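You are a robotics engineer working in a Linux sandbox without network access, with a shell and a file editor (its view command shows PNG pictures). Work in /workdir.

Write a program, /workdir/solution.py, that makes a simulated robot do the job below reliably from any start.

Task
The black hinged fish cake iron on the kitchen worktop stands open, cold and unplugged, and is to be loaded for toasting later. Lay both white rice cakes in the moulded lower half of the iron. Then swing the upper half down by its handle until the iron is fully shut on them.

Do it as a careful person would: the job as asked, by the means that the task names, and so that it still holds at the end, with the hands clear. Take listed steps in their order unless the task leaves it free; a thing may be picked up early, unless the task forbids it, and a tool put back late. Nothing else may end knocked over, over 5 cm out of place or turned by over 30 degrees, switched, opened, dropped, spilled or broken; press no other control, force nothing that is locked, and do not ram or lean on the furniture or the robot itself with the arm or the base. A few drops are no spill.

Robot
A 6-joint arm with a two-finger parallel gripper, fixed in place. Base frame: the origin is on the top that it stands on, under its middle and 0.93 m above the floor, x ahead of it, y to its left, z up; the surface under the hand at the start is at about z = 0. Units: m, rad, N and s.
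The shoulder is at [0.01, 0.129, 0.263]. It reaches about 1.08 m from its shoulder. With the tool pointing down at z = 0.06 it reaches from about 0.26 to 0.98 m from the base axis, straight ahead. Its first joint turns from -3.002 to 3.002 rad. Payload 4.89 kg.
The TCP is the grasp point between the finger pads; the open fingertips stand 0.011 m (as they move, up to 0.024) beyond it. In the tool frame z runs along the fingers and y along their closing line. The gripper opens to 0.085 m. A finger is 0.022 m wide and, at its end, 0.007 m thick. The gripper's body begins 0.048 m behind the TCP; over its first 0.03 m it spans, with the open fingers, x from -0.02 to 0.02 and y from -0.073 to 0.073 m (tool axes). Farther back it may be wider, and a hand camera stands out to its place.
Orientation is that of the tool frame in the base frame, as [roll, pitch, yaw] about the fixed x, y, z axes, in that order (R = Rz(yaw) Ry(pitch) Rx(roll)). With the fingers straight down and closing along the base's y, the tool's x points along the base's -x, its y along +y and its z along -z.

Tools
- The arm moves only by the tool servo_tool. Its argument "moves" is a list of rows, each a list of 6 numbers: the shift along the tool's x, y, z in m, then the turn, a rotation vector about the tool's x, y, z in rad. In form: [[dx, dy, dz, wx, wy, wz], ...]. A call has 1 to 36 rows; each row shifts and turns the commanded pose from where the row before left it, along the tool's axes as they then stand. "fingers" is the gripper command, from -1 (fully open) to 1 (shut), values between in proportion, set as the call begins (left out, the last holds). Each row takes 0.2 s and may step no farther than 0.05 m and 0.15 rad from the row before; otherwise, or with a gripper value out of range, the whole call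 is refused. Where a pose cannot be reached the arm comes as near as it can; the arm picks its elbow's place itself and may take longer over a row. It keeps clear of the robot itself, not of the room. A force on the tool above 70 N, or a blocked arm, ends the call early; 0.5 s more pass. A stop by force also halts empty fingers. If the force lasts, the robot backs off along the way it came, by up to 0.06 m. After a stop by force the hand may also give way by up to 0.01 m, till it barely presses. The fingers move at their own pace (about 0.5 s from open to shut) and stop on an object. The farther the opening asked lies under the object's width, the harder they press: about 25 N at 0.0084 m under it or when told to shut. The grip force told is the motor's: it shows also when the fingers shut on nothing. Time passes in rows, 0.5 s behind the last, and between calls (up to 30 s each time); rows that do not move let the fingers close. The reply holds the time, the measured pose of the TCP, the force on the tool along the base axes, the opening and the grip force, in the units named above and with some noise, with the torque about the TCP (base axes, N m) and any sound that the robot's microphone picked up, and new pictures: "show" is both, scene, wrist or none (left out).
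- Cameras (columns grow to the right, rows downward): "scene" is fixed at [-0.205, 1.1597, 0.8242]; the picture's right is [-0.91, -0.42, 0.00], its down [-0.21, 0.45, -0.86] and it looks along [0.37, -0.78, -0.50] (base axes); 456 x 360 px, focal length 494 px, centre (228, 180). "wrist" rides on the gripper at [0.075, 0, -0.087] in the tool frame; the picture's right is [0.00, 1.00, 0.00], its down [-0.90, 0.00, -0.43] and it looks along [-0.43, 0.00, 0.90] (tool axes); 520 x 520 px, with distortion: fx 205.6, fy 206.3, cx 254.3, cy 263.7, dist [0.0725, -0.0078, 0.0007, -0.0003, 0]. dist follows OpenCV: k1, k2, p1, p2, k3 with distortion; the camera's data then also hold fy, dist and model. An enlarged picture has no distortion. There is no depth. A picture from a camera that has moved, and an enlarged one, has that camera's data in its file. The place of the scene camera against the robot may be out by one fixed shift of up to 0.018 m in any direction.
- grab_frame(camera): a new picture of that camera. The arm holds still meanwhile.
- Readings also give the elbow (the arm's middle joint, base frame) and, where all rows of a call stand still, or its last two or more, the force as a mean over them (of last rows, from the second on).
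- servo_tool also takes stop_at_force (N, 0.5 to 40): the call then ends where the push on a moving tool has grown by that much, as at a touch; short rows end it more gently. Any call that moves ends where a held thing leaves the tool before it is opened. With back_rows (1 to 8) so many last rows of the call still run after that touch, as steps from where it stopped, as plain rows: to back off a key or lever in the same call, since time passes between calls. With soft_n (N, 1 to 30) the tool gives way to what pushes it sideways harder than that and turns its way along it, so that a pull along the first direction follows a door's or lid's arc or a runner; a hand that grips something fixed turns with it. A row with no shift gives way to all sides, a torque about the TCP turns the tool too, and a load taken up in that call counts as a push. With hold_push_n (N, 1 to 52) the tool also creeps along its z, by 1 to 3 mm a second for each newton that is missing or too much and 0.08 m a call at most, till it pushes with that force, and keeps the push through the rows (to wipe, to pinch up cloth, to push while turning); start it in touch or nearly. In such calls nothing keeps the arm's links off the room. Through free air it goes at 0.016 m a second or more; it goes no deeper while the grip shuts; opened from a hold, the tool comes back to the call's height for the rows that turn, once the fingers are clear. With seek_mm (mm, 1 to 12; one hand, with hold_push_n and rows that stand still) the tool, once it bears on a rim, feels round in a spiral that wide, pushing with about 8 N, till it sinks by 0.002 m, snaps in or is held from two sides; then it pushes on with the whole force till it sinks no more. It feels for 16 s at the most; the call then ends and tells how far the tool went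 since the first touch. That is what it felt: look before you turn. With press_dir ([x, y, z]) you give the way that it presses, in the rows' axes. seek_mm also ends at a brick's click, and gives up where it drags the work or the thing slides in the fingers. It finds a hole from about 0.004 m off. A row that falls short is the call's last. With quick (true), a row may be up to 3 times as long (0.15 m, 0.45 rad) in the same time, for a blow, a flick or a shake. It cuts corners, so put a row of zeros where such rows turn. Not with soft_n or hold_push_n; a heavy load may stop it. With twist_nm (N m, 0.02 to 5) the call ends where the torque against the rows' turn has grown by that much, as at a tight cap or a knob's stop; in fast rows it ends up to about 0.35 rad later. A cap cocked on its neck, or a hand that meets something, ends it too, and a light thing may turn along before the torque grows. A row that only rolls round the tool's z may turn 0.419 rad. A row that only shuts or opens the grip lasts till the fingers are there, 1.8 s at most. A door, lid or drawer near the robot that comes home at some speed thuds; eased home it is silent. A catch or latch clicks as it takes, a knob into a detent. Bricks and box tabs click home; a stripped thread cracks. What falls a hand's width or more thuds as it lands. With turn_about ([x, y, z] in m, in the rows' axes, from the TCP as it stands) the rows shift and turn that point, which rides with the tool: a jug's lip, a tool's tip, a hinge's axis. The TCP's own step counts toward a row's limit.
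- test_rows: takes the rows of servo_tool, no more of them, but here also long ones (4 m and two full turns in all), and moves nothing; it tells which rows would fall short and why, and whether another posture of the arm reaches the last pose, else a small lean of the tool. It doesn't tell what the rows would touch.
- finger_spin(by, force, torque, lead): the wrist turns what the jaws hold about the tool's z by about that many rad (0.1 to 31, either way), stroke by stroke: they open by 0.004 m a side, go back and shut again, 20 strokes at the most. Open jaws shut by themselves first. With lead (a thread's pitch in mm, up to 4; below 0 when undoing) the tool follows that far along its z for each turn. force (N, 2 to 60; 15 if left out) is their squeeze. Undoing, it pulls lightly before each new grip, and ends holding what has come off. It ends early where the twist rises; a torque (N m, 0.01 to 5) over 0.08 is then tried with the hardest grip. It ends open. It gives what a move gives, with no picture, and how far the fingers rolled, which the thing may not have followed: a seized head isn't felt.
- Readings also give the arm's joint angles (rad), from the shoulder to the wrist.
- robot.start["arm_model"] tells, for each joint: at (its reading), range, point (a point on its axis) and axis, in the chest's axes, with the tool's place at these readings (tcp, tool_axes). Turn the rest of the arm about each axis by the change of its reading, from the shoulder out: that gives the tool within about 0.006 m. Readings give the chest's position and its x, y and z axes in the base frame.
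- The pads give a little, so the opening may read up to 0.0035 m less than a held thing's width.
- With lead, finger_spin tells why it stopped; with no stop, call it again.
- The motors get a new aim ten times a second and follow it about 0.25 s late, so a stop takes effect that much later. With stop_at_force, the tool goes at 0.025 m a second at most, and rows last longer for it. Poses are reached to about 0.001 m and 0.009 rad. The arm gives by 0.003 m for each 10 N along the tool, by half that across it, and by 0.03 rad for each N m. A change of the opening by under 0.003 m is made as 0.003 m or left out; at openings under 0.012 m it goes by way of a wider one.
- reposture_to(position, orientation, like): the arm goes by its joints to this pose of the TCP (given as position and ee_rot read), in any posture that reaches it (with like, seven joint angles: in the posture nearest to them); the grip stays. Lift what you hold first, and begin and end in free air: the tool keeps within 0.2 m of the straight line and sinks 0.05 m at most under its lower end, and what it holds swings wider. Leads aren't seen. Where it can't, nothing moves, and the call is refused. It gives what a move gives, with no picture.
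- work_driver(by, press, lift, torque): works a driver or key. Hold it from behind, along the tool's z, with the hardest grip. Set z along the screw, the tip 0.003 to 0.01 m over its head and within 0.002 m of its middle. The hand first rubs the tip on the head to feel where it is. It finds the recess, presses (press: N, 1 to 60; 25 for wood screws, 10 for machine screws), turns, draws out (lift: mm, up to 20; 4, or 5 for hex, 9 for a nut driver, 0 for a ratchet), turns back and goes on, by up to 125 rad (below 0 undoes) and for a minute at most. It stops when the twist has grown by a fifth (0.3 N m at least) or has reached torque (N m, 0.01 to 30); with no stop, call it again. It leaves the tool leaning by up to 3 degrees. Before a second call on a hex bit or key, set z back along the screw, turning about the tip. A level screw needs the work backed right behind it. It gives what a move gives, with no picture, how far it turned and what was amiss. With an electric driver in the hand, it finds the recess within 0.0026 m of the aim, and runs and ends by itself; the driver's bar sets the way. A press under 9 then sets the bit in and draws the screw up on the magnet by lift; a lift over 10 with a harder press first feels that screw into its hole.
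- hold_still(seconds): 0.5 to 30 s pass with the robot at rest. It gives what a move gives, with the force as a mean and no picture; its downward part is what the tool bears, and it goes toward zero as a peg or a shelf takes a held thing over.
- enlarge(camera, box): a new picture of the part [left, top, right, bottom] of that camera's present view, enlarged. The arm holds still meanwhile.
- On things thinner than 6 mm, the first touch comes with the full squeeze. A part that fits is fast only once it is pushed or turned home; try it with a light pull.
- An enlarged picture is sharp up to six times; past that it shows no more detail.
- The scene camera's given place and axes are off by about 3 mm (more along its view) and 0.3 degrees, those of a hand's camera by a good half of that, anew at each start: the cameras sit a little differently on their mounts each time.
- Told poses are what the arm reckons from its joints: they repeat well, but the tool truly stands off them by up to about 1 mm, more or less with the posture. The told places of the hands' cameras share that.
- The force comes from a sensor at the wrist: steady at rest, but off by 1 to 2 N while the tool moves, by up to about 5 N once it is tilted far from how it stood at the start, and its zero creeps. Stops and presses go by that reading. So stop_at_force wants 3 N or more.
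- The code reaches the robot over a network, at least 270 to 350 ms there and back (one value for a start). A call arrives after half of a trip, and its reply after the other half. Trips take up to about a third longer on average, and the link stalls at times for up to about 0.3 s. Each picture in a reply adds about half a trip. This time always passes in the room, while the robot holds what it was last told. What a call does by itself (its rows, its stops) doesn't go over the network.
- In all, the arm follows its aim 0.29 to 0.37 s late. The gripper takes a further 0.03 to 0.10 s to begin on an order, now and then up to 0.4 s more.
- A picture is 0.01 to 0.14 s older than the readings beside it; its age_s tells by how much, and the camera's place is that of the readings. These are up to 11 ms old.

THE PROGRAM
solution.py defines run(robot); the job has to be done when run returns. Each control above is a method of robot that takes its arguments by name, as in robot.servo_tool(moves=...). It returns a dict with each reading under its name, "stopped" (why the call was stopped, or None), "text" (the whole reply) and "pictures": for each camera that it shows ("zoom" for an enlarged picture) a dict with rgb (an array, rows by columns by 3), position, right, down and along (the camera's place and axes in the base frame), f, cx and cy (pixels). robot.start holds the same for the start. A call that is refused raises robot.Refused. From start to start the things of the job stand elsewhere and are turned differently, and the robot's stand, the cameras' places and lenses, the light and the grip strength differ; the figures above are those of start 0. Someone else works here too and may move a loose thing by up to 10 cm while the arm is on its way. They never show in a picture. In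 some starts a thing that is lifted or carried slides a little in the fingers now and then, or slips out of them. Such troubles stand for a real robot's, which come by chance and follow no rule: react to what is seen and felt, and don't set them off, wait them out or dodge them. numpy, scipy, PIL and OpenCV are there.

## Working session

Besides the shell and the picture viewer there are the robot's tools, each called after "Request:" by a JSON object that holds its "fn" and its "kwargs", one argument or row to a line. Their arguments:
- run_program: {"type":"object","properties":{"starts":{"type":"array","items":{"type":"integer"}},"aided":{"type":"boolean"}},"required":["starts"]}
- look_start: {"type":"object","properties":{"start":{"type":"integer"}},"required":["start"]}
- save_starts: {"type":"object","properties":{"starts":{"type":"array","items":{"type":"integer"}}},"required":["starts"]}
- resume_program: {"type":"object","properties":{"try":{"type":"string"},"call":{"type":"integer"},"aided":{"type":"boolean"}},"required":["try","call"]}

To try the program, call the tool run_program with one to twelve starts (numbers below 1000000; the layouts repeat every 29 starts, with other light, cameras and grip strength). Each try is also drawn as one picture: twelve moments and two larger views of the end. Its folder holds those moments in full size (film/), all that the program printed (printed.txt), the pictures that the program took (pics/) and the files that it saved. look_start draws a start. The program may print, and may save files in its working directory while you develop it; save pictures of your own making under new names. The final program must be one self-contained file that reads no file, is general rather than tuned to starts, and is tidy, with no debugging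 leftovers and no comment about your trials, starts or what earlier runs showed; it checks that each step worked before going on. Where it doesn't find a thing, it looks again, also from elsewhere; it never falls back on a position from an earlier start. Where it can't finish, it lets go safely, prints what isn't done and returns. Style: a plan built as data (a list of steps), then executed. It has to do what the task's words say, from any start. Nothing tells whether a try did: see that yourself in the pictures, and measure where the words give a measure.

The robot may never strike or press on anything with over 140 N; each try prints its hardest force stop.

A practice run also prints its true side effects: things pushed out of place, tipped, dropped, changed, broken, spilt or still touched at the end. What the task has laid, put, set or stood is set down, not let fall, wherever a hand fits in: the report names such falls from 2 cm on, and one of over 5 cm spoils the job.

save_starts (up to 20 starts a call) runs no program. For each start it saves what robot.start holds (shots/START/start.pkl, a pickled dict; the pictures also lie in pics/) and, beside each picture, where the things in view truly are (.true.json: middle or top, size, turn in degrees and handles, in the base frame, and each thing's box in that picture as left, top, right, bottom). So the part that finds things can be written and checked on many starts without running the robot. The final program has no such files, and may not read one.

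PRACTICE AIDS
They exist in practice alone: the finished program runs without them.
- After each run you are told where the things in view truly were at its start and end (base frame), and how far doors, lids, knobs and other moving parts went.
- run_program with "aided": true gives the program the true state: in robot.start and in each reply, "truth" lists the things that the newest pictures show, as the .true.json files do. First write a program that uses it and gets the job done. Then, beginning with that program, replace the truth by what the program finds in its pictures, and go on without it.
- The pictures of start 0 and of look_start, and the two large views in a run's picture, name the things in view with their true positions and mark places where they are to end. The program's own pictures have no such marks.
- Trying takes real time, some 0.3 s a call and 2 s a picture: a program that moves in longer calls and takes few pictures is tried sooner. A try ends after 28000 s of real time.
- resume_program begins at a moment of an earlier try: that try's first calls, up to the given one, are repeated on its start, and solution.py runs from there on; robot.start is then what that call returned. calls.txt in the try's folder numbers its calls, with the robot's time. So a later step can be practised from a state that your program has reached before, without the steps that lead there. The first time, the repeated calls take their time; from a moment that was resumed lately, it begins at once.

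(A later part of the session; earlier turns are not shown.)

View /tmp/p119.png

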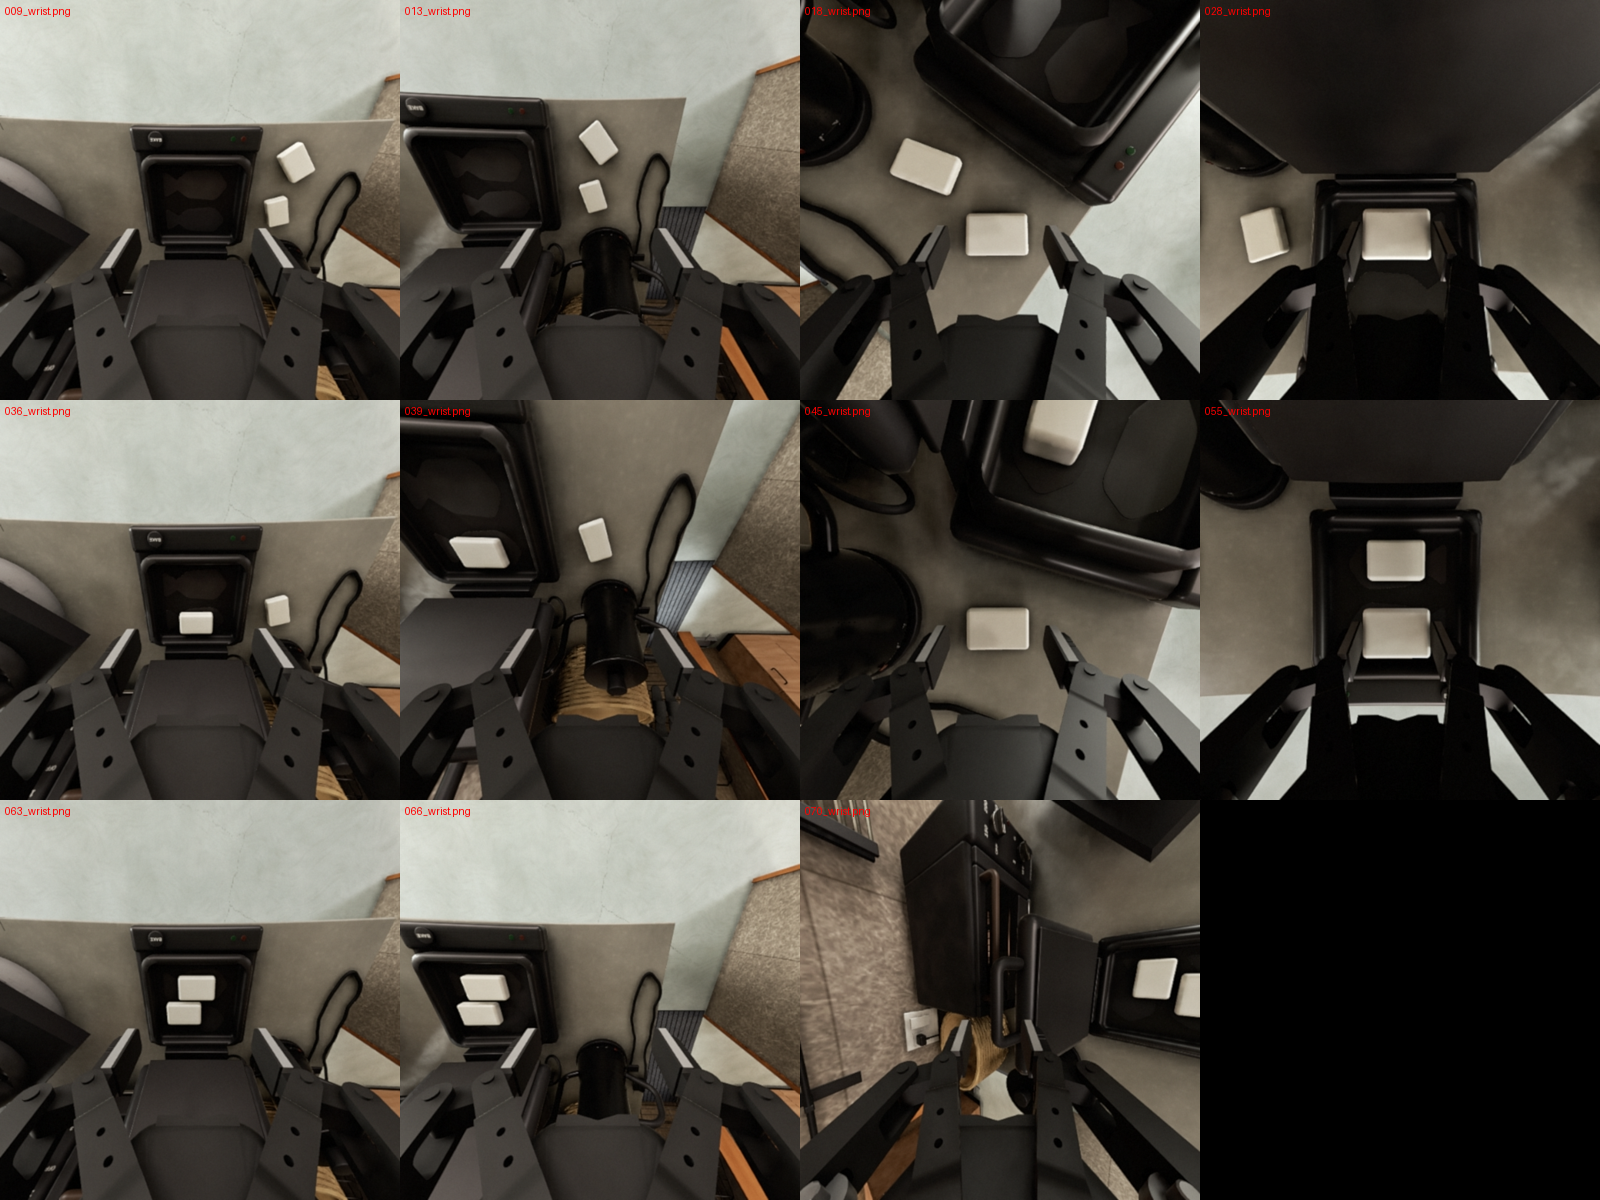

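Request:
{"fn": "run_program", "kwargs": {
  "starts": [120,121,122,123,124,125,126,127,128],
  "aided": false
}}

```text
start 120: the program ran to its end; ended at 318 s after 237 calls; force stops 0; side effects: none; picture: runs/028_start120/film.png
truly, at the start (base frame, m): rice cake middle [0.37, 0.419, 0.008], turned -155.0 degrees; fish cake iron top [0.247, 0.29, 0.038], turned -135.0 degrees; rice cake middle [0.382, 0.547, 0.008], turned 67.0 degrees; fish cake iron lid middle [0.333, 0.205, 0.168], turned to 100.0 degrees (shut 0.0, open 100.0); kettle lid middle [0.504, 0.306, 0.174], turned -135.0 degrees; fish cake iron middle [0.24, 0.297, 0.035], turned -135.0 degrees; left wall cupboard door middle [0.467, 0.171, 0.76], turned to 0.0 degrees (shut 0.0, open 92.0); fish cake iron bake button middle [0.129, 0.323, 0.042], slid to -0.0 (shut 0.0, open 0.003); electric kettle middle [0.5, 0.302, 0.092], turned -135.0 degrees; fish cake iron cord middle [0.4, 0.215, 0.03]
truly, at the end (base frame, m): rice cake middle [0.223, 0.314, 0.046], turned -134.0 degrees; fish cake iron top [0.247, 0.29, 0.038], turned -135.0 degrees; rice cake middle [0.272, 0.266, 0.046], turned 46.0 degrees; fish cake iron lid middle [0.243, 0.294, 0.078], turned to -0.0 degrees (shut 0.0, open 100.0); fish cake iron bake button middle [0.128, 0.322, 0.042], slid to -0.0 (shut 0.0, open 0.003); fish cake iron middle [0.24, 0.297, 0.035], turned -135.0 degrees; fish cake iron cord middle [0.4, 0.215, 0.03]; kettle lid middle [0.504, 0.306, 0.174], turned -135.0 degrees; toaster oven door middle [0.364, 0.05, 0.123], turned to -0.0 degrees (shut 0.0, open 88.0); electric kettle middle [0.5, 0.302, 0.092], turned -135.0 degrees; fish cake iron plug middle [0.445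, 0.177, 0.015], turned -135.0 degrees; kettle base middle [0.504, 0.306, 0.006], turned -135.0 degrees; kettle base cord middle [0.516, 0.418, 0.008]; electric kettle switch middle [0.556, 0.358, 0.029], turned to 0.1 degrees (shut 0.0, open 18.0); toaster oven heat dial middle [0.228, -0.074, 0.16], turned to 0.0 degrees (shut 0.0, open 210.0); toaster oven timer dial middle [0.228, -0.074, 0.08], turned to 0.0 degrees (shut 0.0, open 270.0)
truly, parts that move: fish cake iron lid turns from 0 (shut) to 100 (open) degrees: 100 at the start, -0 to 100 on the way, -0 at the end; left wall cupboard door turns from 0 (shut) to 92 (open) degrees: 0 at the start, 0 to 0 on the way, 0 at the end; fish cake iron bake button slides from 0 (shut) to 3 (open) mm: -0 at the start, -0 to -0 on the way, -0 at the end; toaster oven door turns from 0 (shut) to 88 (open) degrees: -0 at the start, -0 to -0 on the way, -0 at the end; electric kettle switch turns from 0 (shut) to 18 (open) degrees: 0.1 at the start, 0.1 to 0.1 on the way, 0.1 at the end; toaster oven heat dial turns from 0 (shut) to 210 (open) degrees: 0 at the start, 0 to 0 on the way, 0 at the end; toaster oven timer dial turns from 0 (shut) to 270 (open) degrees: 0 at the start, 0 to 0 on the way, 0 at the end; toaster oven crumb tray slides from 0 (shut) to 150 (open) mm: 0 at the start, 0 to 0 on the way, 0 at the end
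done: find the iron and the rice cakes
  trouble: the rice cake is no longer where it was seen
  trouble: there is no clear way for the arm
  trouble: there is no clear way for the arm
done: lay the first rice cake in the mould
done: lay the second rice cake in the mould
done: swing the lid shut by its handle and take the hand clear

start 121: the program ran to its end; ended at 190 s after 95 calls; force stops 0; side effects: none; picture: runs/028_start121/film.png
truly, at the start (base frame, m): rice cake middle [0.355, 0.539, 0.008], turned 21.0 degrees; fish cake iron top [0.247, 0.29, 0.038], turned -135.0 degrees; rice cake middle [0.38, 0.429, 0.008], turned 131.0 degrees; fish cake iron lid middle [0.333, 0.205, 0.168], turned to 100.0 degrees (shut 0.0, open 100.0); kettle lid middle [0.504, 0.306, 0.174], turned -135.0 degrees; toaster oven door middle [0.364, 0.05, 0.123], turned to -0.0 degrees (shut 0.0, open 88.0); fish cake iron cord middle [0.4, 0.215, 0.03]; fish cake iron middle [0.24, 0.297, 0.035], turned -135.0 degrees; electric kettle middle [0.5, 0.302, 0.092], turned -135.0 degrees; fish cake iron bake button middle [0.129, 0.323, 0.042], slid to -0.0 (shut 0.0, open 0.003); toaster oven heat dial middle [0.228, -0.074, 0.16], turned to 0.0 degrees (shut 0.0, open 210.0); kettle base middle [0.504, 0.306, 0.006], turned -135.0 degrees; left wall cupboard door middle [0.467, 0.171, 0.76], turned to 0.0 degrees (shut 0.0, open 92.0); electric kettle switch middle [0.556, 0.358, 0.029], turned to 0.1 degrees (shut 0.0, open 18.0); kettle base cord middle [0.516, 0.418, 0.008]
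truly, at the end (base frame, m): rice cake middle [0.268, 0.267, 0.046], turned 45.0 degrees; fish cake iron top [0.247, 0.29, 0.038], turned -135.0 degrees; rice cake middle [0.222, 0.312, 0.046], turned 45.0 degrees; fish cake iron lid middle [0.243, 0.294, 0.078], turned to -0.0 degrees (shut 0.0, open 100.0); fish cake iron bake button middle [0.129, 0.323, 0.042], slid to -0.0 (shut 0.0, open 0.003); fish cake iron middle [0.24, 0.297, 0.035], turned -135.0 degrees; fish cake iron cord middle [0.4, 0.215, 0.03]; kettle lid middle [0.504, 0.306, 0.174], turned -135.0 degrees; toaster oven door middle [0.364, 0.05, 0.123], turned to -0.0 degrees (shut 0.0, open 88.0); electric kettle middle [0.5, 0.302, 0.092], turned -135.0 degrees; fish cake iron plug middle [0.445, 0.177, 0.015], turned -135.0 degrees; kettle base middle [0.504, 0.306, 0.006], turned -135.0 degrees; kettle base cord middle [0.516, 0.418, 0.008]; electric kettle switch middle [0.556, 0.358, 0.029], turned to 0.1 degrees (shut 0.0, open 18.0); toaster oven heat dial middle [0.228, -0.074, 0.16], turned to 0.0 degrees (shut 0.0, open 210.0); toaster oven timer dial middle [0.228, -0.074, 0.08], turned to 0.0 degrees (shut 0.0, open 270.0)
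truly, parts that move: fish cake iron lid turns from 0 (shut) to 100 (open) degrees: 100 at the start, -0 to 100 on the way, -0 at the end; toaster oven door turns from 0 (shut) to 88 (open) degrees: -0 at the start, -0 to -0 on the way, -0 at the end; fish cake iron bake button slides from 0 (shut) to 3 (open) mm: -0 at the start, -0 to -0 on the way, -0 at the end; toaster oven heat dial turns from 0 (shut) to 210 (open) degrees: 0 at the start, 0 to 0 on the way, 0 at the end; left wall cupboard door turns from 0 (shut) to 92 (open) degrees: 0 at the start, 0 to 0 on the way, 0 at the end; electric kettle switch turns from 0 (shut) to 18 (open) degrees: 0.1 at the start, 0.1 to 0.1 on the way, 0.1 at the end; toaster oven timer dial turns from 0 (shut) to 270 (open) degrees: 0 at the start, 0 to 0 on the way, 0 at the end; toaster oven crumb tray slides from 0 (shut) to 150 (open) mm: 0 at the start, 0 to 0 on the way, 0 at the end
done: find the iron and the rice cakes
done: lay the first rice cake in the mould
  trouble: the rice cake is no longer where it was seen
done: lay the second rice cake in the mould
done: swing the lid shut by its handle and take the hand clear

start 122: the program ran to its end; ended at 185 s after 81 calls; force stops 0; side effects: none; picture: runs/028_start122/film.png
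truly, at the start (base frame, m): rice cake middle [0.409, 0.38, 0.008], turned 150.0 degrees; fish cake iron top [0.247, 0.29, 0.038], turned -135.0 degrees; rice cake middle [0.327, 0.523, 0.008], turned 42.0 degrees; fish cake iron lid middle [0.333, 0.205, 0.168], turned to 100.0 degrees (shut 0.0, open 100.0)
truly, at the end (base frame, m): rice cake middle [0.227, 0.313, 0.046], turned 45.0 degrees; fish cake iron top [0.248, 0.289, 0.038], turned -135.0 degrees; fish cake iron lid middle [0.244, 0.293, 0.078], turned to -0.0 degrees (shut 0.0, open 100.0); fish cake iron bake button middle [0.13, 0.323, 0.042], slid to -0.0 (shut 0.0, open 0.003); fish cake iron middle [0.241, 0.296, 0.035], turned -135.0 degrees; fish cake iron cord middle [0.4, 0.214, 0.03]; kettle lid middle [0.504, 0.306, 0.174], turned -135.0 degrees; toaster oven door middle [0.364, 0.05, 0.123], turned to -0.0 degrees (shut 0.0, open 88.0); electric kettle middle [0.5, 0.302, 0.092], turned -135.0 degrees; fish cake iron plug middle [0.445, 0.177, 0.015], turned -135.0 degrees; kettle base middle [0.504, 0.306, 0.006], turned -135.0 degrees; kettle base cord middle [0.516, 0.418, 0.008]; electric kettle switch middle [0.556, 0.358, 0.029], turned to 0.1 degrees (shut 0.0, open 18.0); toaster oven heat dial middle [0.228, -0.074, 0.16], turned to 0.0 degrees (shut 0.0, open 210.0); toaster oven timer dial middle [0.228, -0.074, 0.08], turned to 0.0 degrees (shut 0.0, open 270.0); toaster oven crumb tray middle [0.427, -0.022, 0.023], slid to 0.0 (shut 0.0, open 0.15)
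truly, parts that move: fish cake iron lid turns from 0 (shut) to 100 (open) degrees: 100 at the start, -0 to 100 on the way, -0 at the end; fish cake iron bake button slides from 0 (shut) to 3 (open) mm: -0 at the start, -0 to -0 on the way, -0 at the end; toaster oven door turns from 0 (shut) to 88 (open) degrees: -0 at the start, -0 to -0 on the way, -0 at the end; electric kettle switch turns from 0 (shut) to 18 (open) degrees: 0.1 at the start, 0.1 to 0.1 on the way, 0.1 at the end; toaster oven heat dial turns from 0 (shut) to 210 (open) degrees: 0 at the start, 0 to 0 on the way, 0 at the end; toaster oven timer dial turns from 0 (shut) to 270 (open) degrees: 0 at the start, 0 to 0 on the way, 0 at the end; toaster oven crumb tray slides from 0 (shut) to 150 (open) mm: 0 at the start, 0 to 0 on the way, 0 at the end
done: find the iron and the rice cakes
done: lay the first rice cake in the mould
done: lay the second rice cake in the mould
done: swing the lid shut by its handle and take the hand clear

start 123: the program ran to its end; ended at 204 s after 97 calls; force stops 0; side effects: none; picture: runs/028_start123/film.png
truly, at the start (base frame, m): rice cake middle [0.332, 0.426, 0.008], turned -93.0 degrees; fish cake iron top [0.247, 0.29, 0.038], turned -135.0 degrees; rice cake middle [0.354, 0.516, 0.008], turned -135.0 degrees; fish cake iron lid middle [0.333, 0.205, 0.168], turned to 100.0 degrees (shut 0.0, open 100.0); fish cake iron bake button middle [0.129, 0.323, 0.042], slid to -0.0 (shut 0.0, open 0.003); fish cake iron middle [0.24, 0.297, 0.035], turned -135.0 degrees
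truly, at the end (base frame, m): rice cake middle [0.223, 0.311, 0.046], turned -135.0 degrees; fish cake iron top [0.248, 0.289, 0.038], turned -135.0 degrees; rice cake middle [0.274, 0.261, 0.046], turned -135.0 degrees; fish cake iron lid middle [0.244, 0.293, 0.078], turned to -0.0 degrees (shut 0.0, open 100.0); fish cake iron bake button middle [0.13, 0.322, 0.042], slid to -0.0 (shut 0.0, open 0.003); fish cake iron middle [0.241, 0.296, 0.035], turned -135.0 degrees; fish cake iron cord middle [0.4, 0.214, 0.03]; kettle lid middle [0.504, 0.306, 0.174], turned -135.0 degrees; toaster oven door middle [0.364, 0.05, 0.123], turned to -0.0 degrees (shut 0.0, open 88.0); electric kettle middle [0.5, 0.302, 0.092], turned -135.0 degrees; fish cake iron plug middle [0.445, 0.177, 0.015], turned -135.0 degrees; kettle base middle [0.504, 0.306, 0.006], turned -135.0 degrees; kettle base cord middle [0.516, 0.418, 0.008]; electric kettle switch middle [0.556, 0.358, 0.029], turned to 0.1 degrees (shut 0.0, open 18.0); toaster oven heat dial middle [0.228, -0.074, 0.16], turned to 0.0 degrees (shut 0.0, open 210.0); toaster oven timer dial middle [0.228, -0.074, 0.08], turned to 0.0 degrees (shut 0.0, open 270.0)
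truly, parts that move: fish cake iron lid turns from 0 (shut) to 100 (open) degrees: 100 at the start, -0 to 100 on the way, -0 at the end; fish cake iron bake button slides from 0 (shut) to 3 (open) mm: -0 at the start, -0 to -0 on the way, -0 at the end; toaster oven door turns from 0 (shut) to 88 (open) degrees: -0 at the start, -0 to -0 on the way, -0 at the end; electric kettle switch turns from 0 (shut) to 18 (open) degrees: 0.1 at the start, 0.1 to 0.1 on the way, 0.1 at the end; toaster oven heat dial turns from 0 (shut) to 210 (open) degrees: 0 at the start, 0 to 0 on the way, 0 at the end; toaster oven timer dial turns from 0 (shut) to 270 (open) degrees: 0 at the start, 0 to 0 on the way, 0 at the end; toaster oven crumb tray slides from 0 (shut) to 150 (open) mm: 0 at the start, 0 to 0 on the way, 0 at the end
done: find the iron and the rice cakes
done: lay the first rice cake in the mould
  trouble: the rice cake is no longer where it was seen
done: lay the second rice cake in the mould
done: swing the lid shut by its handle and take the hand clear

start 124: the program ran to its end; ended at 134 s after 61 calls; force stops 0; side effects: none; picture: runs/028_start124/film.png
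truly, at the start (base frame, m): rice cake middle [0.364, 0.392, 0.008], turned -33.0 degrees; fish cake iron top [0.247, 0.29, 0.038], turned -135.0 degrees; rice cake middle [0.375, 0.547, 0.008], turned 165.0 degrees; fish cake iron lid middle [0.333, 0.205, 0.168], turned to 100.0 degrees (shut 0.0, open 100.0); kettle lid middle [0.504, 0.306, 0.174], turned -135.0 degrees; toaster oven door middle [0.364, 0.05, 0.123], turned to -0.0 degrees (shut 0.0, open 88.0); fish cake iron cord middle [0.4, 0.215, 0.03]; fish cake iron middle [0.24, 0.297, 0.035], turned -135.0 degrees; electric kettle middle [0.5, 0.302, 0.092], turned -135.0 degrees; fish cake iron bake button middle [0.129, 0.323, 0.042], slid to -0.0 (shut 0.0, open 0.003); toaster oven heat dial middle [0.228, -0.074, 0.16], turned to 0.0 degrees (shut 0.0, open 210.0); kettle base middle [0.504, 0.306, 0.006], turned -135.0 degrees; left wall cupboard door middle [0.467, 0.171, 0.76], turned to 0.0 degrees (shut 0.0, open 92.0); electric kettle switch middle [0.556, 0.358, 0.029], turned to 0.1 degrees (shut 0.0, open 18.0); kettle base cord middle [0.516, 0.418, 0.008]
truly, at the end (base frame, m): rice cake middle [0.271, 0.266, 0.046], turned 45.0 degrees; fish cake iron top [0.247, 0.29, 0.038], turned -135.0 degrees; rice cake middle [0.221, 0.313, 0.046], turned -135.0 degrees; fish cake iron lid middle [0.243, 0.294, 0.078], turned to -0.0 degrees (shut 0.0, open 100.0); fish cake iron bake button middle [0.129, 0.323, 0.042], slid to -0.0 (shut 0.0, open 0.003); fish cake iron middle [0.24, 0.297, 0.035], turned -135.0 degrees; fish cake iron cord middle [0.4, 0.215, 0.03]; kettle lid middle [0.504, 0.306, 0.174], turned -135.0 degrees; toaster oven door middle [0.364, 0.05, 0.123], turned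 to -0.0 degrees (shut 0.0, open 88.0); electric kettle middle [0.5, 0.302, 0.092], turned -135.0 degrees; fish cake iron plug middle [0.445, 0.177, 0.015], turned -135.0 degrees; kettle base middle [0.504, 0.306, 0.006], turned -135.0 degrees; kettle base cord middle [0.516, 0.418, 0.008]; electric kettle switch middle [0.556, 0.358, 0.029], turned to 0.1 degrees (shut 0.0, open 18.0); toaster oven heat dial middle [0.228, -0.074, 0.16], turned to 0.0 degrees (shut 0.0, open 210.0); toaster oven timer dial middle [0.228, -0.074, 0.08], turned to 0.0 degrees (shut 0.0, open 270.0)
truly, parts that move: fish cake iron lid turns from 0 (shut) to 100 (open) degrees: 100 at the start, -0 to 100 on the way, -0 at the end; toaster oven door turns from 0 (shut) to 88 (open) degrees: -0 at the start, -0 to -0 on the way, -0 at the end; fish cake iron bake button slides from 0 (shut) to 3 (open) mm: -0 at the start, -0 to -0 on the way, -0 at the end; toaster oven heat dial turns from 0 (shut) to 210 (open) degrees: 0 at the start, 0 to 0 on the way, 0 at the end; left wall cupboard door turns from 0 (shut) to 92 (open) degrees: 0 at the start, 0 to 0 on the way, 0 at the end; electric kettle switch turns from 0 (shut) to 18 (open) degrees: 0.1 at the start, 0.1 to 0.1 on the way, 0.1 at the end; toaster oven timer dial turns from 0 (shut) to 270 (open) degrees: 0 at the start, 0 to 0 on the way, 0 at the end; toaster oven crumb tray slides from 0 (shut) to 150 (open) mm: 0 at the start, 0 to 0 on the way, 0 at the end
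done: find the iron and the rice cakes
done: lay the first rice cake in the mould
done: lay the second rice cake in the mould
done: swing the lid shut by its handle and take the hand clear

start 125: the program ran to its end; ended at 135 s after 61 calls; force stops 0; side effects: none; picture: runs/028_start125/film.png
truly, at the start (base frame, m): rice cake middle [0.334, 0.409, 0.008], turned 131.0 degrees; fish cake iron top [0.247, 0.29, 0.038], turned -135.0 degrees; rice cake middle [0.359, 0.529, 0.008], turned 150.0 degrees; fish cake iron lid middle [0.333, 0.205, 0.168], turned to 100.0 degrees (shut 0.0, open 100.0); left wall cupboard door middle [0.467, 0.171, 0.76], turned to 0.0 degrees (shut 0.0, open 92.0); kettle lid middle [0.504, 0.306, 0.174], turned -135.0 degrees; middle wall cupboard door middle [0.242, -0.054, 0.76], turned to 0.0 degrees (shut 0.0, open 92.0); toaster oven door middle [0.364, 0.05, 0.123], turned to -0.0 degrees (shut 0.0, open 88.0)
truly, at the end (base frame, m): rice cake middle [0.271, 0.263, 0.046], turned -135.0 degrees; fish cake iron top [0.247, 0.29, 0.038], turned -135.0 degrees; rice cake middle [0.222, 0.311, 0.046], turned -135.0 degrees; fish cake iron lid middle [0.243, 0.294, 0.078], turned to -0.0 degrees (shut 0.0, open 100.0); fish cake iron bake button middle [0.129, 0.322, 0.042], slid to -0.0 (shut 0.0, open 0.003); fish cake iron middle [0.24, 0.297, 0.035], turned -135.0 degrees; fish cake iron cord middle [0.4, 0.215, 0.03]; kettle lid middle [0.504, 0.306, 0.174], turned -135.0 degrees; toaster oven door middle [0.364, 0.05, 0.123], turned to -0.0 degrees (shut 0.0, open 88.0); electric kettle middle [0.5, 0.302, 0.092], turned -135.0 degrees; fish cake iron plug middle [0.445, 0.177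, 0.015], turned -135.0 degrees; kettle base middle [0.504, 0.306, 0.006], turned -135.0 degrees; kettle base cord middle [0.516, 0.418, 0.008]; electric kettle switch middle [0.556, 0.358, 0.029], turned to 0.1 degrees (shut 0.0, open 18.0); toaster oven heat dial middle [0.228, -0.074, 0.16], turned to 0.0 degrees (shut 0.0, open 210.0); toaster oven timer dial middle [0.228, -0.074, 0.08], turned to 0.0 degrees (shut 0.0, open 270.0)
truly, parts that move: fish cake iron lid turns from 0 (shut) to 100 (open) degrees: 100 at the start, -0 to 100 on the way, -0 at the end; left wall cupboard door turns from 0 (shut) to 92 (open) degrees: 0 at the start, 0 to 0 on the way, 0 at the end; middle wall cupboard door turns from 0 (shut) to 92 (open) degrees: 0 at the start, 0 to 0 on the way, 0 at the end; toaster oven door turns from 0 (shut) to 88 (open) degrees: -0 at the start, -0 to -0 on the way, -0 at the end; fish cake iron bake button slides from 0 (shut) to 3 (open) mm: -0 at the start, -0 to -0 on the way, -0 at the end; electric kettle switch turns from 0 (shut) to 18 (open) degrees: 0.1 at the start, 0.1 to 0.1 on the way, 0.1 at the end; toaster oven heat dial turns from 0 (shut) to 210 (open) degrees: 0 at the start, 0 to 0 on the way, 0 at the end; toaster oven timer dial turns from 0 (shut) to 270 (open) degrees: 0 at the start, 0 to 0 on the way, 0 at the end
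done: find the iron and the rice cakes
done: lay the first rice cake in the mould
done: lay the second rice cake in the mould
done: swing the lid shut by its handle and take the hand clear

start 126: the program ran to its end; ended at 168 s after 82 calls; force stops 0; side effects: none; picture: runs/028_start126/film.png
truly, at the start (base frame, m): rice cake middle [0.368, 0.401, 0.008], turned -166.0 degrees; fish cake iron top [0.247, 0.29, 0.038], turned -135.0 degrees; rice cake middle [0.306, 0.453, 0.008], turned 28.0 degrees; fish cake iron lid middle [0.333, 0.205, 0.168], turned to 100.0 degrees (shut 0.0, open 100.0); kettle lid middle [0.504, 0.306, 0.174], turned -135.0 degrees; toaster oven door middle [0.364, 0.05, 0.123], turned to -0.0 degrees (shut 0.0, open 88.0); fish cake iron middle [0.24, 0.297, 0.035], turned -135.0 degrees; electric kettle middle [0.5, 0.302, 0.092], turned -135.0 degrees; fish cake iron bake button middle [0.129, 0.323, 0.042], slid to -0.0 (shut 0.0, open 0.003); toaster oven heat dial middle [0.228, -0.074, 0.16], turned to 0.0 degrees (shut 0.0, open 210.0); kettle base middle [0.504, 0.306, 0.006], turned -135.0 degrees; electric kettle switch middle [0.556, 0.358, 0.029], turned to 0.1 degrees (shut 0.0, open 18.0); kettle base cord middle [0.516, 0.418, 0.008]
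truly, at the end (base frame, m): rice cake middle [0.273, 0.262, 0.046], turned -135.0 degrees; fish cake iron top [0.247, 0.29, 0.038], turned -135.0 degrees; rice cake middle [0.222, 0.313, 0.046], turned 45.0 degrees; fish cake iron lid middle [0.244, 0.294, 0.078], turned to -0.0 degrees (shut 0.0, open 100.0); fish cake iron bake button middle [0.129, 0.323, 0.042], slid to -0.0 (shut 0.0, open 0.003); fish cake iron middle [0.24, 0.297, 0.035], turned -135.0 degrees; fish cake iron cord middle [0.4, 0.215, 0.03]; kettle lid middle [0.504, 0.306, 0.174], turned -135.0 degrees; toaster oven door middle [0.364, 0.05, 0.123], turned to -0.0 degrees (shut 0.0, open 88.0); electric kettle middle [0.5, 0.302, 0.092], turned -135.0 degrees; fish cake iron plug middle [0.445, 0.177, 0.015], turned -135.0 degrees; kettle base middle [0.504, 0.306, 0.006], turned -135.0 degrees; kettle base cord middle [0.516, 0.418, 0.008]; electric kettle switch middle [0.556, 0.358, 0.029], turned to 0.1 degrees (shut 0.0, open 18.0); toaster oven heat dial middle [0.228, -0.074, 0.16], turned to 0.0 degrees (shut 0.0, open 210.0); toaster oven timer dial middle [0.228, -0.074, 0.08], turned to 0.0 degrees (shut 0.0, open 270.0)
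truly, parts that move: fish cake iron lid turns from 0 (shut) to 100 (open) degrees: 100 at the start, -0 to 100 on the way, -0 at the end; toaster oven door turns from 0 (shut) to 88 (open) degrees: -0 at the start, -0 to -0 on the way, -0 at the end; fish cake iron bake button slides from 0 (shut) to 3 (open) mm: -0 at the start, -0 to -0 on the way, -0 at the end; toaster oven heat dial turns from 0 (shut) to 210 (open) degrees: 0 at the start, 0 to 0 on the way, 0 at the end; electric kettle switch turns from 0 (shut) to 18 (open) degrees: 0.1 at the start, 0.1 to 0.1 on the way, 0.1 at the end; toaster oven timer dial turns from 0 (shut) to 270 (open) degrees: 0 at the start, 0 to 0 on the way, 0 at the end; toaster oven crumb tray slides from 0 (shut) to 150 (open) mm: 0 at the start, 0 to 0 on the way, 0 at the end
done: find the iron and the rice cakes
done: lay the first rice cake in the mould
done: lay the second rice cake in the mould
done: swing the lid shut by its handle and take the hand clear

start 127: the program ran to its end; ended at 242 s after 109 calls; force stops 0; side effects: none; picture: runs/028_start127/film.png
truly, at the start (base frame, m): rice cake middle [0.387, 0.363, 0.008], turned -142.0 degrees; fish cake iron top [0.247, 0.29, 0.038], turned -135.0 degrees; rice cake middle [0.293, 0.456, 0.008], turned 160.0 degrees; fish cake iron lid middle [0.333, 0.205, 0.168], turned to 100.0 degrees (shut 0.0, open 100.0)
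truly, at the end (base frame, m): rice cake middle [0.222, 0.313, 0.046], turned -135.0 degrees; fish cake iron top [0.247, 0.29, 0.038], turned -135.0 degrees; rice cake middle [0.272, 0.265, 0.046], turned -135.0 degrees; fish cake iron lid middle [0.244, 0.294, 0.078], turned to -0.0 degrees (shut 0.0, open 100.0); fish cake iron bake button middle [0.129, 0.323, 0.042], slid to -0.0 (shut 0.0, open 0.003); fish cake iron middle [0.24, 0.297, 0.035], turned -135.0 degrees; fish cake iron cord middle [0.4, 0.215, 0.03]; kettle lid middle [0.504, 0.306, 0.174], turned -135.0 degrees; toaster oven door middle [0.364, 0.05, 0.123], turned to -0.0 degrees (shut 0.0, open 88.0); electric kettle middle [0.5, 0.302, 0.092], turned -135.0 degrees; fish cake iron plug middle [0.445, 0.177, 0.015], turned -135.0 degrees; kettle base middle [0.504, 0.306, 0.006], turned -135.0 degrees; kettle base cord middle [0.516, 0.418, 0.008]; electric kettle switch middle [0.556, 0.358, 0.029], turned to 0.1 degrees (shut 0.0, open 18.0); toaster oven heat dial middle [0.228, -0.074, 0.16], turned to 0.0 degrees (shut 0.0, open 210.0); toaster oven timer dial middle [0.228, -0.074, 0.08], turned to 0.0 degrees (shut 0.0, open 270.0)
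truly, parts that move: fish cake iron lid turns from 0 (shut) to 100 (open) degrees: 100 at the start, -0 to 100 on the way, -0 at the end; fish cake iron bake button slides from 0 (shut) to 3 (open) mm: -0 at the start, -0 to -0 on the way, -0 at the end; toaster oven door turns from 0 (shut) to 88 (open) degrees: -0 at the start, -0 to -0 on the way, -0 at the end; electric kettle switch turns from 0 (shut) to 18 (open) degrees: 0.1 at the start, 0.1 to 0.1 on the way, 0.1 at the end; toaster oven heat dial turns from 0 (shut) to 210 (open) degrees: 0 at the start, 0 to 0 on the way, 0 at the end; toaster oven timer dial turns from 0 (shut) to 270 (open) degrees: 0 at the start, 0 to 0 on the way, 0 at the end; toaster oven crumb tray slides from 0 (shut) to 150 (open) mm: 0 at the start, 0 to 0 on the way, 0 at the end
done: find the iron and the rice cakes
done: lay the first rice cake in the mould
  trouble: the rice cake is no longer where it was seen
done: lay the second rice cake in the mould
done: swing the lid shut by its handle and take the hand clear

start 128: the program ran to its end; ended at 200 s after 93 calls; force stops 0; side effects: none; picture: runs/028_start128/film.png
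truly, at the start (base frame, m): rice cake middle [0.405, 0.398, 0.008], turned -83.0 degrees; fish cake iron top [0.247, 0.29, 0.038], turned -135.0 degrees; rice cake middle [0.308, 0.443, 0.008], turned -2.0 degrees; fish cake iron lid middle [0.333, 0.205, 0.168], turned to 100.0 degrees (shut 0.0, open 100.0); kettle lid middle [0.504, 0.306, 0.174], turned -135.0 degrees; fish cake iron middle [0.24, 0.297, 0.035], turned -135.0 degrees; electric kettle middle [0.5, 0.302, 0.092], turned -135.0 degrees; fish cake iron bake button middle [0.129, 0.323, 0.042], slid to -0.0 (shut 0.0, open 0.003); kettle base cord middle [0.516, 0.418, 0.008]; electric kettle switch middle [0.556, 0.358, 0.029], turned to 0.1 degrees (shut 0.0, open 18.0); fish cake iron cord middle [0.4, 0.215, 0.03]; kettle base middle [0.504, 0.306, 0.006], turned -135.0 degrees
truly, at the end (base frame, m): rice cake middle [0.225, 0.312, 0.046], turned -135.0 degrees; fish cake iron top [0.247, 0.29, 0.038], turned -135.0 degrees; rice cake middle [0.272, 0.264, 0.046], turned 45.0 degrees; fish cake iron lid middle [0.244, 0.294, 0.078], turned to -0.0 degrees (shut 0.0, open 100.0); fish cake iron bake button middle [0.129, 0.323, 0.042], slid to -0.0 (shut 0.0, open 0.003); fish cake iron middle [0.24, 0.297, 0.035], turned -135.0 degrees; fish cake iron cord middle [0.4, 0.215, 0.03]; kettle lid middle [0.504, 0.306, 0.174], turned -135.0 degrees; toaster oven door middle [0.364, 0.05, 0.123], turned to -0.0 degrees (shut 0.0, open 88.0); electric kettle middle [0.5, 0.302, 0.092], turned -135.0 degrees; fish cake iron plug middle [0.445, 0.177, 0.015], turned -135.0 degrees; kettle base middle [0.504, 0.306, 0.006], turned -135.0 degrees; kettle base cord middle [0.516, 0.418, 0.008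]; electric kettle switch middle [0.556, 0.358, 0.029], turned to 0.1 degrees (shut 0.0, open 18.0); toaster oven heat dial middle [0.228, -0.074, 0.16], turned to 0.0 degrees (shut 0.0, open 210.0); toaster oven timer dial middle [0.228, -0.074, 0.08], turned to 0.0 degrees (shut 0.0, open 270.0)
truly, parts that move: fish cake iron lid turns from 0 (shut) to 100 (open) degrees: 100 at the start, -0 to 100 on the way, -0 at the end; fish cake iron bake button slides from 0 (shut) to 3 (open) mm: -0 at the start, -0 to -0 on the way, -0 at the end; electric kettle switch turns from 0 (shut) to 18 (open) degrees: 0.1 at the start, 0.1 to 0.1 on the way, 0.1 at the end; toaster oven door turns from 0 (shut) to 88 (open) degrees: -0 at the start, -0 to -0 on the way, -0 at the end; toaster oven heat dial turns from 0 (shut) to 210 (open) degrees: 0 at the start, 0 to 0 on the way, 0 at the end; toaster oven timer dial turns from 0 (shut) to 270 (open) degrees: 0 at the start, 0 to 0 on the way, 0 at the end; toaster oven crumb tray slides from 0 (shut) to 150 (open) mm: 0 at the start, 0 to 0 on the way, 0 at the end
done: find the iron and the rice cakes
  trouble: the rice cake is no longer where it was seen
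done: lay the first rice cake in the mould
done: lay the second rice cake in the mould
done: swing the lid shut by its handle and take the hand clear
```

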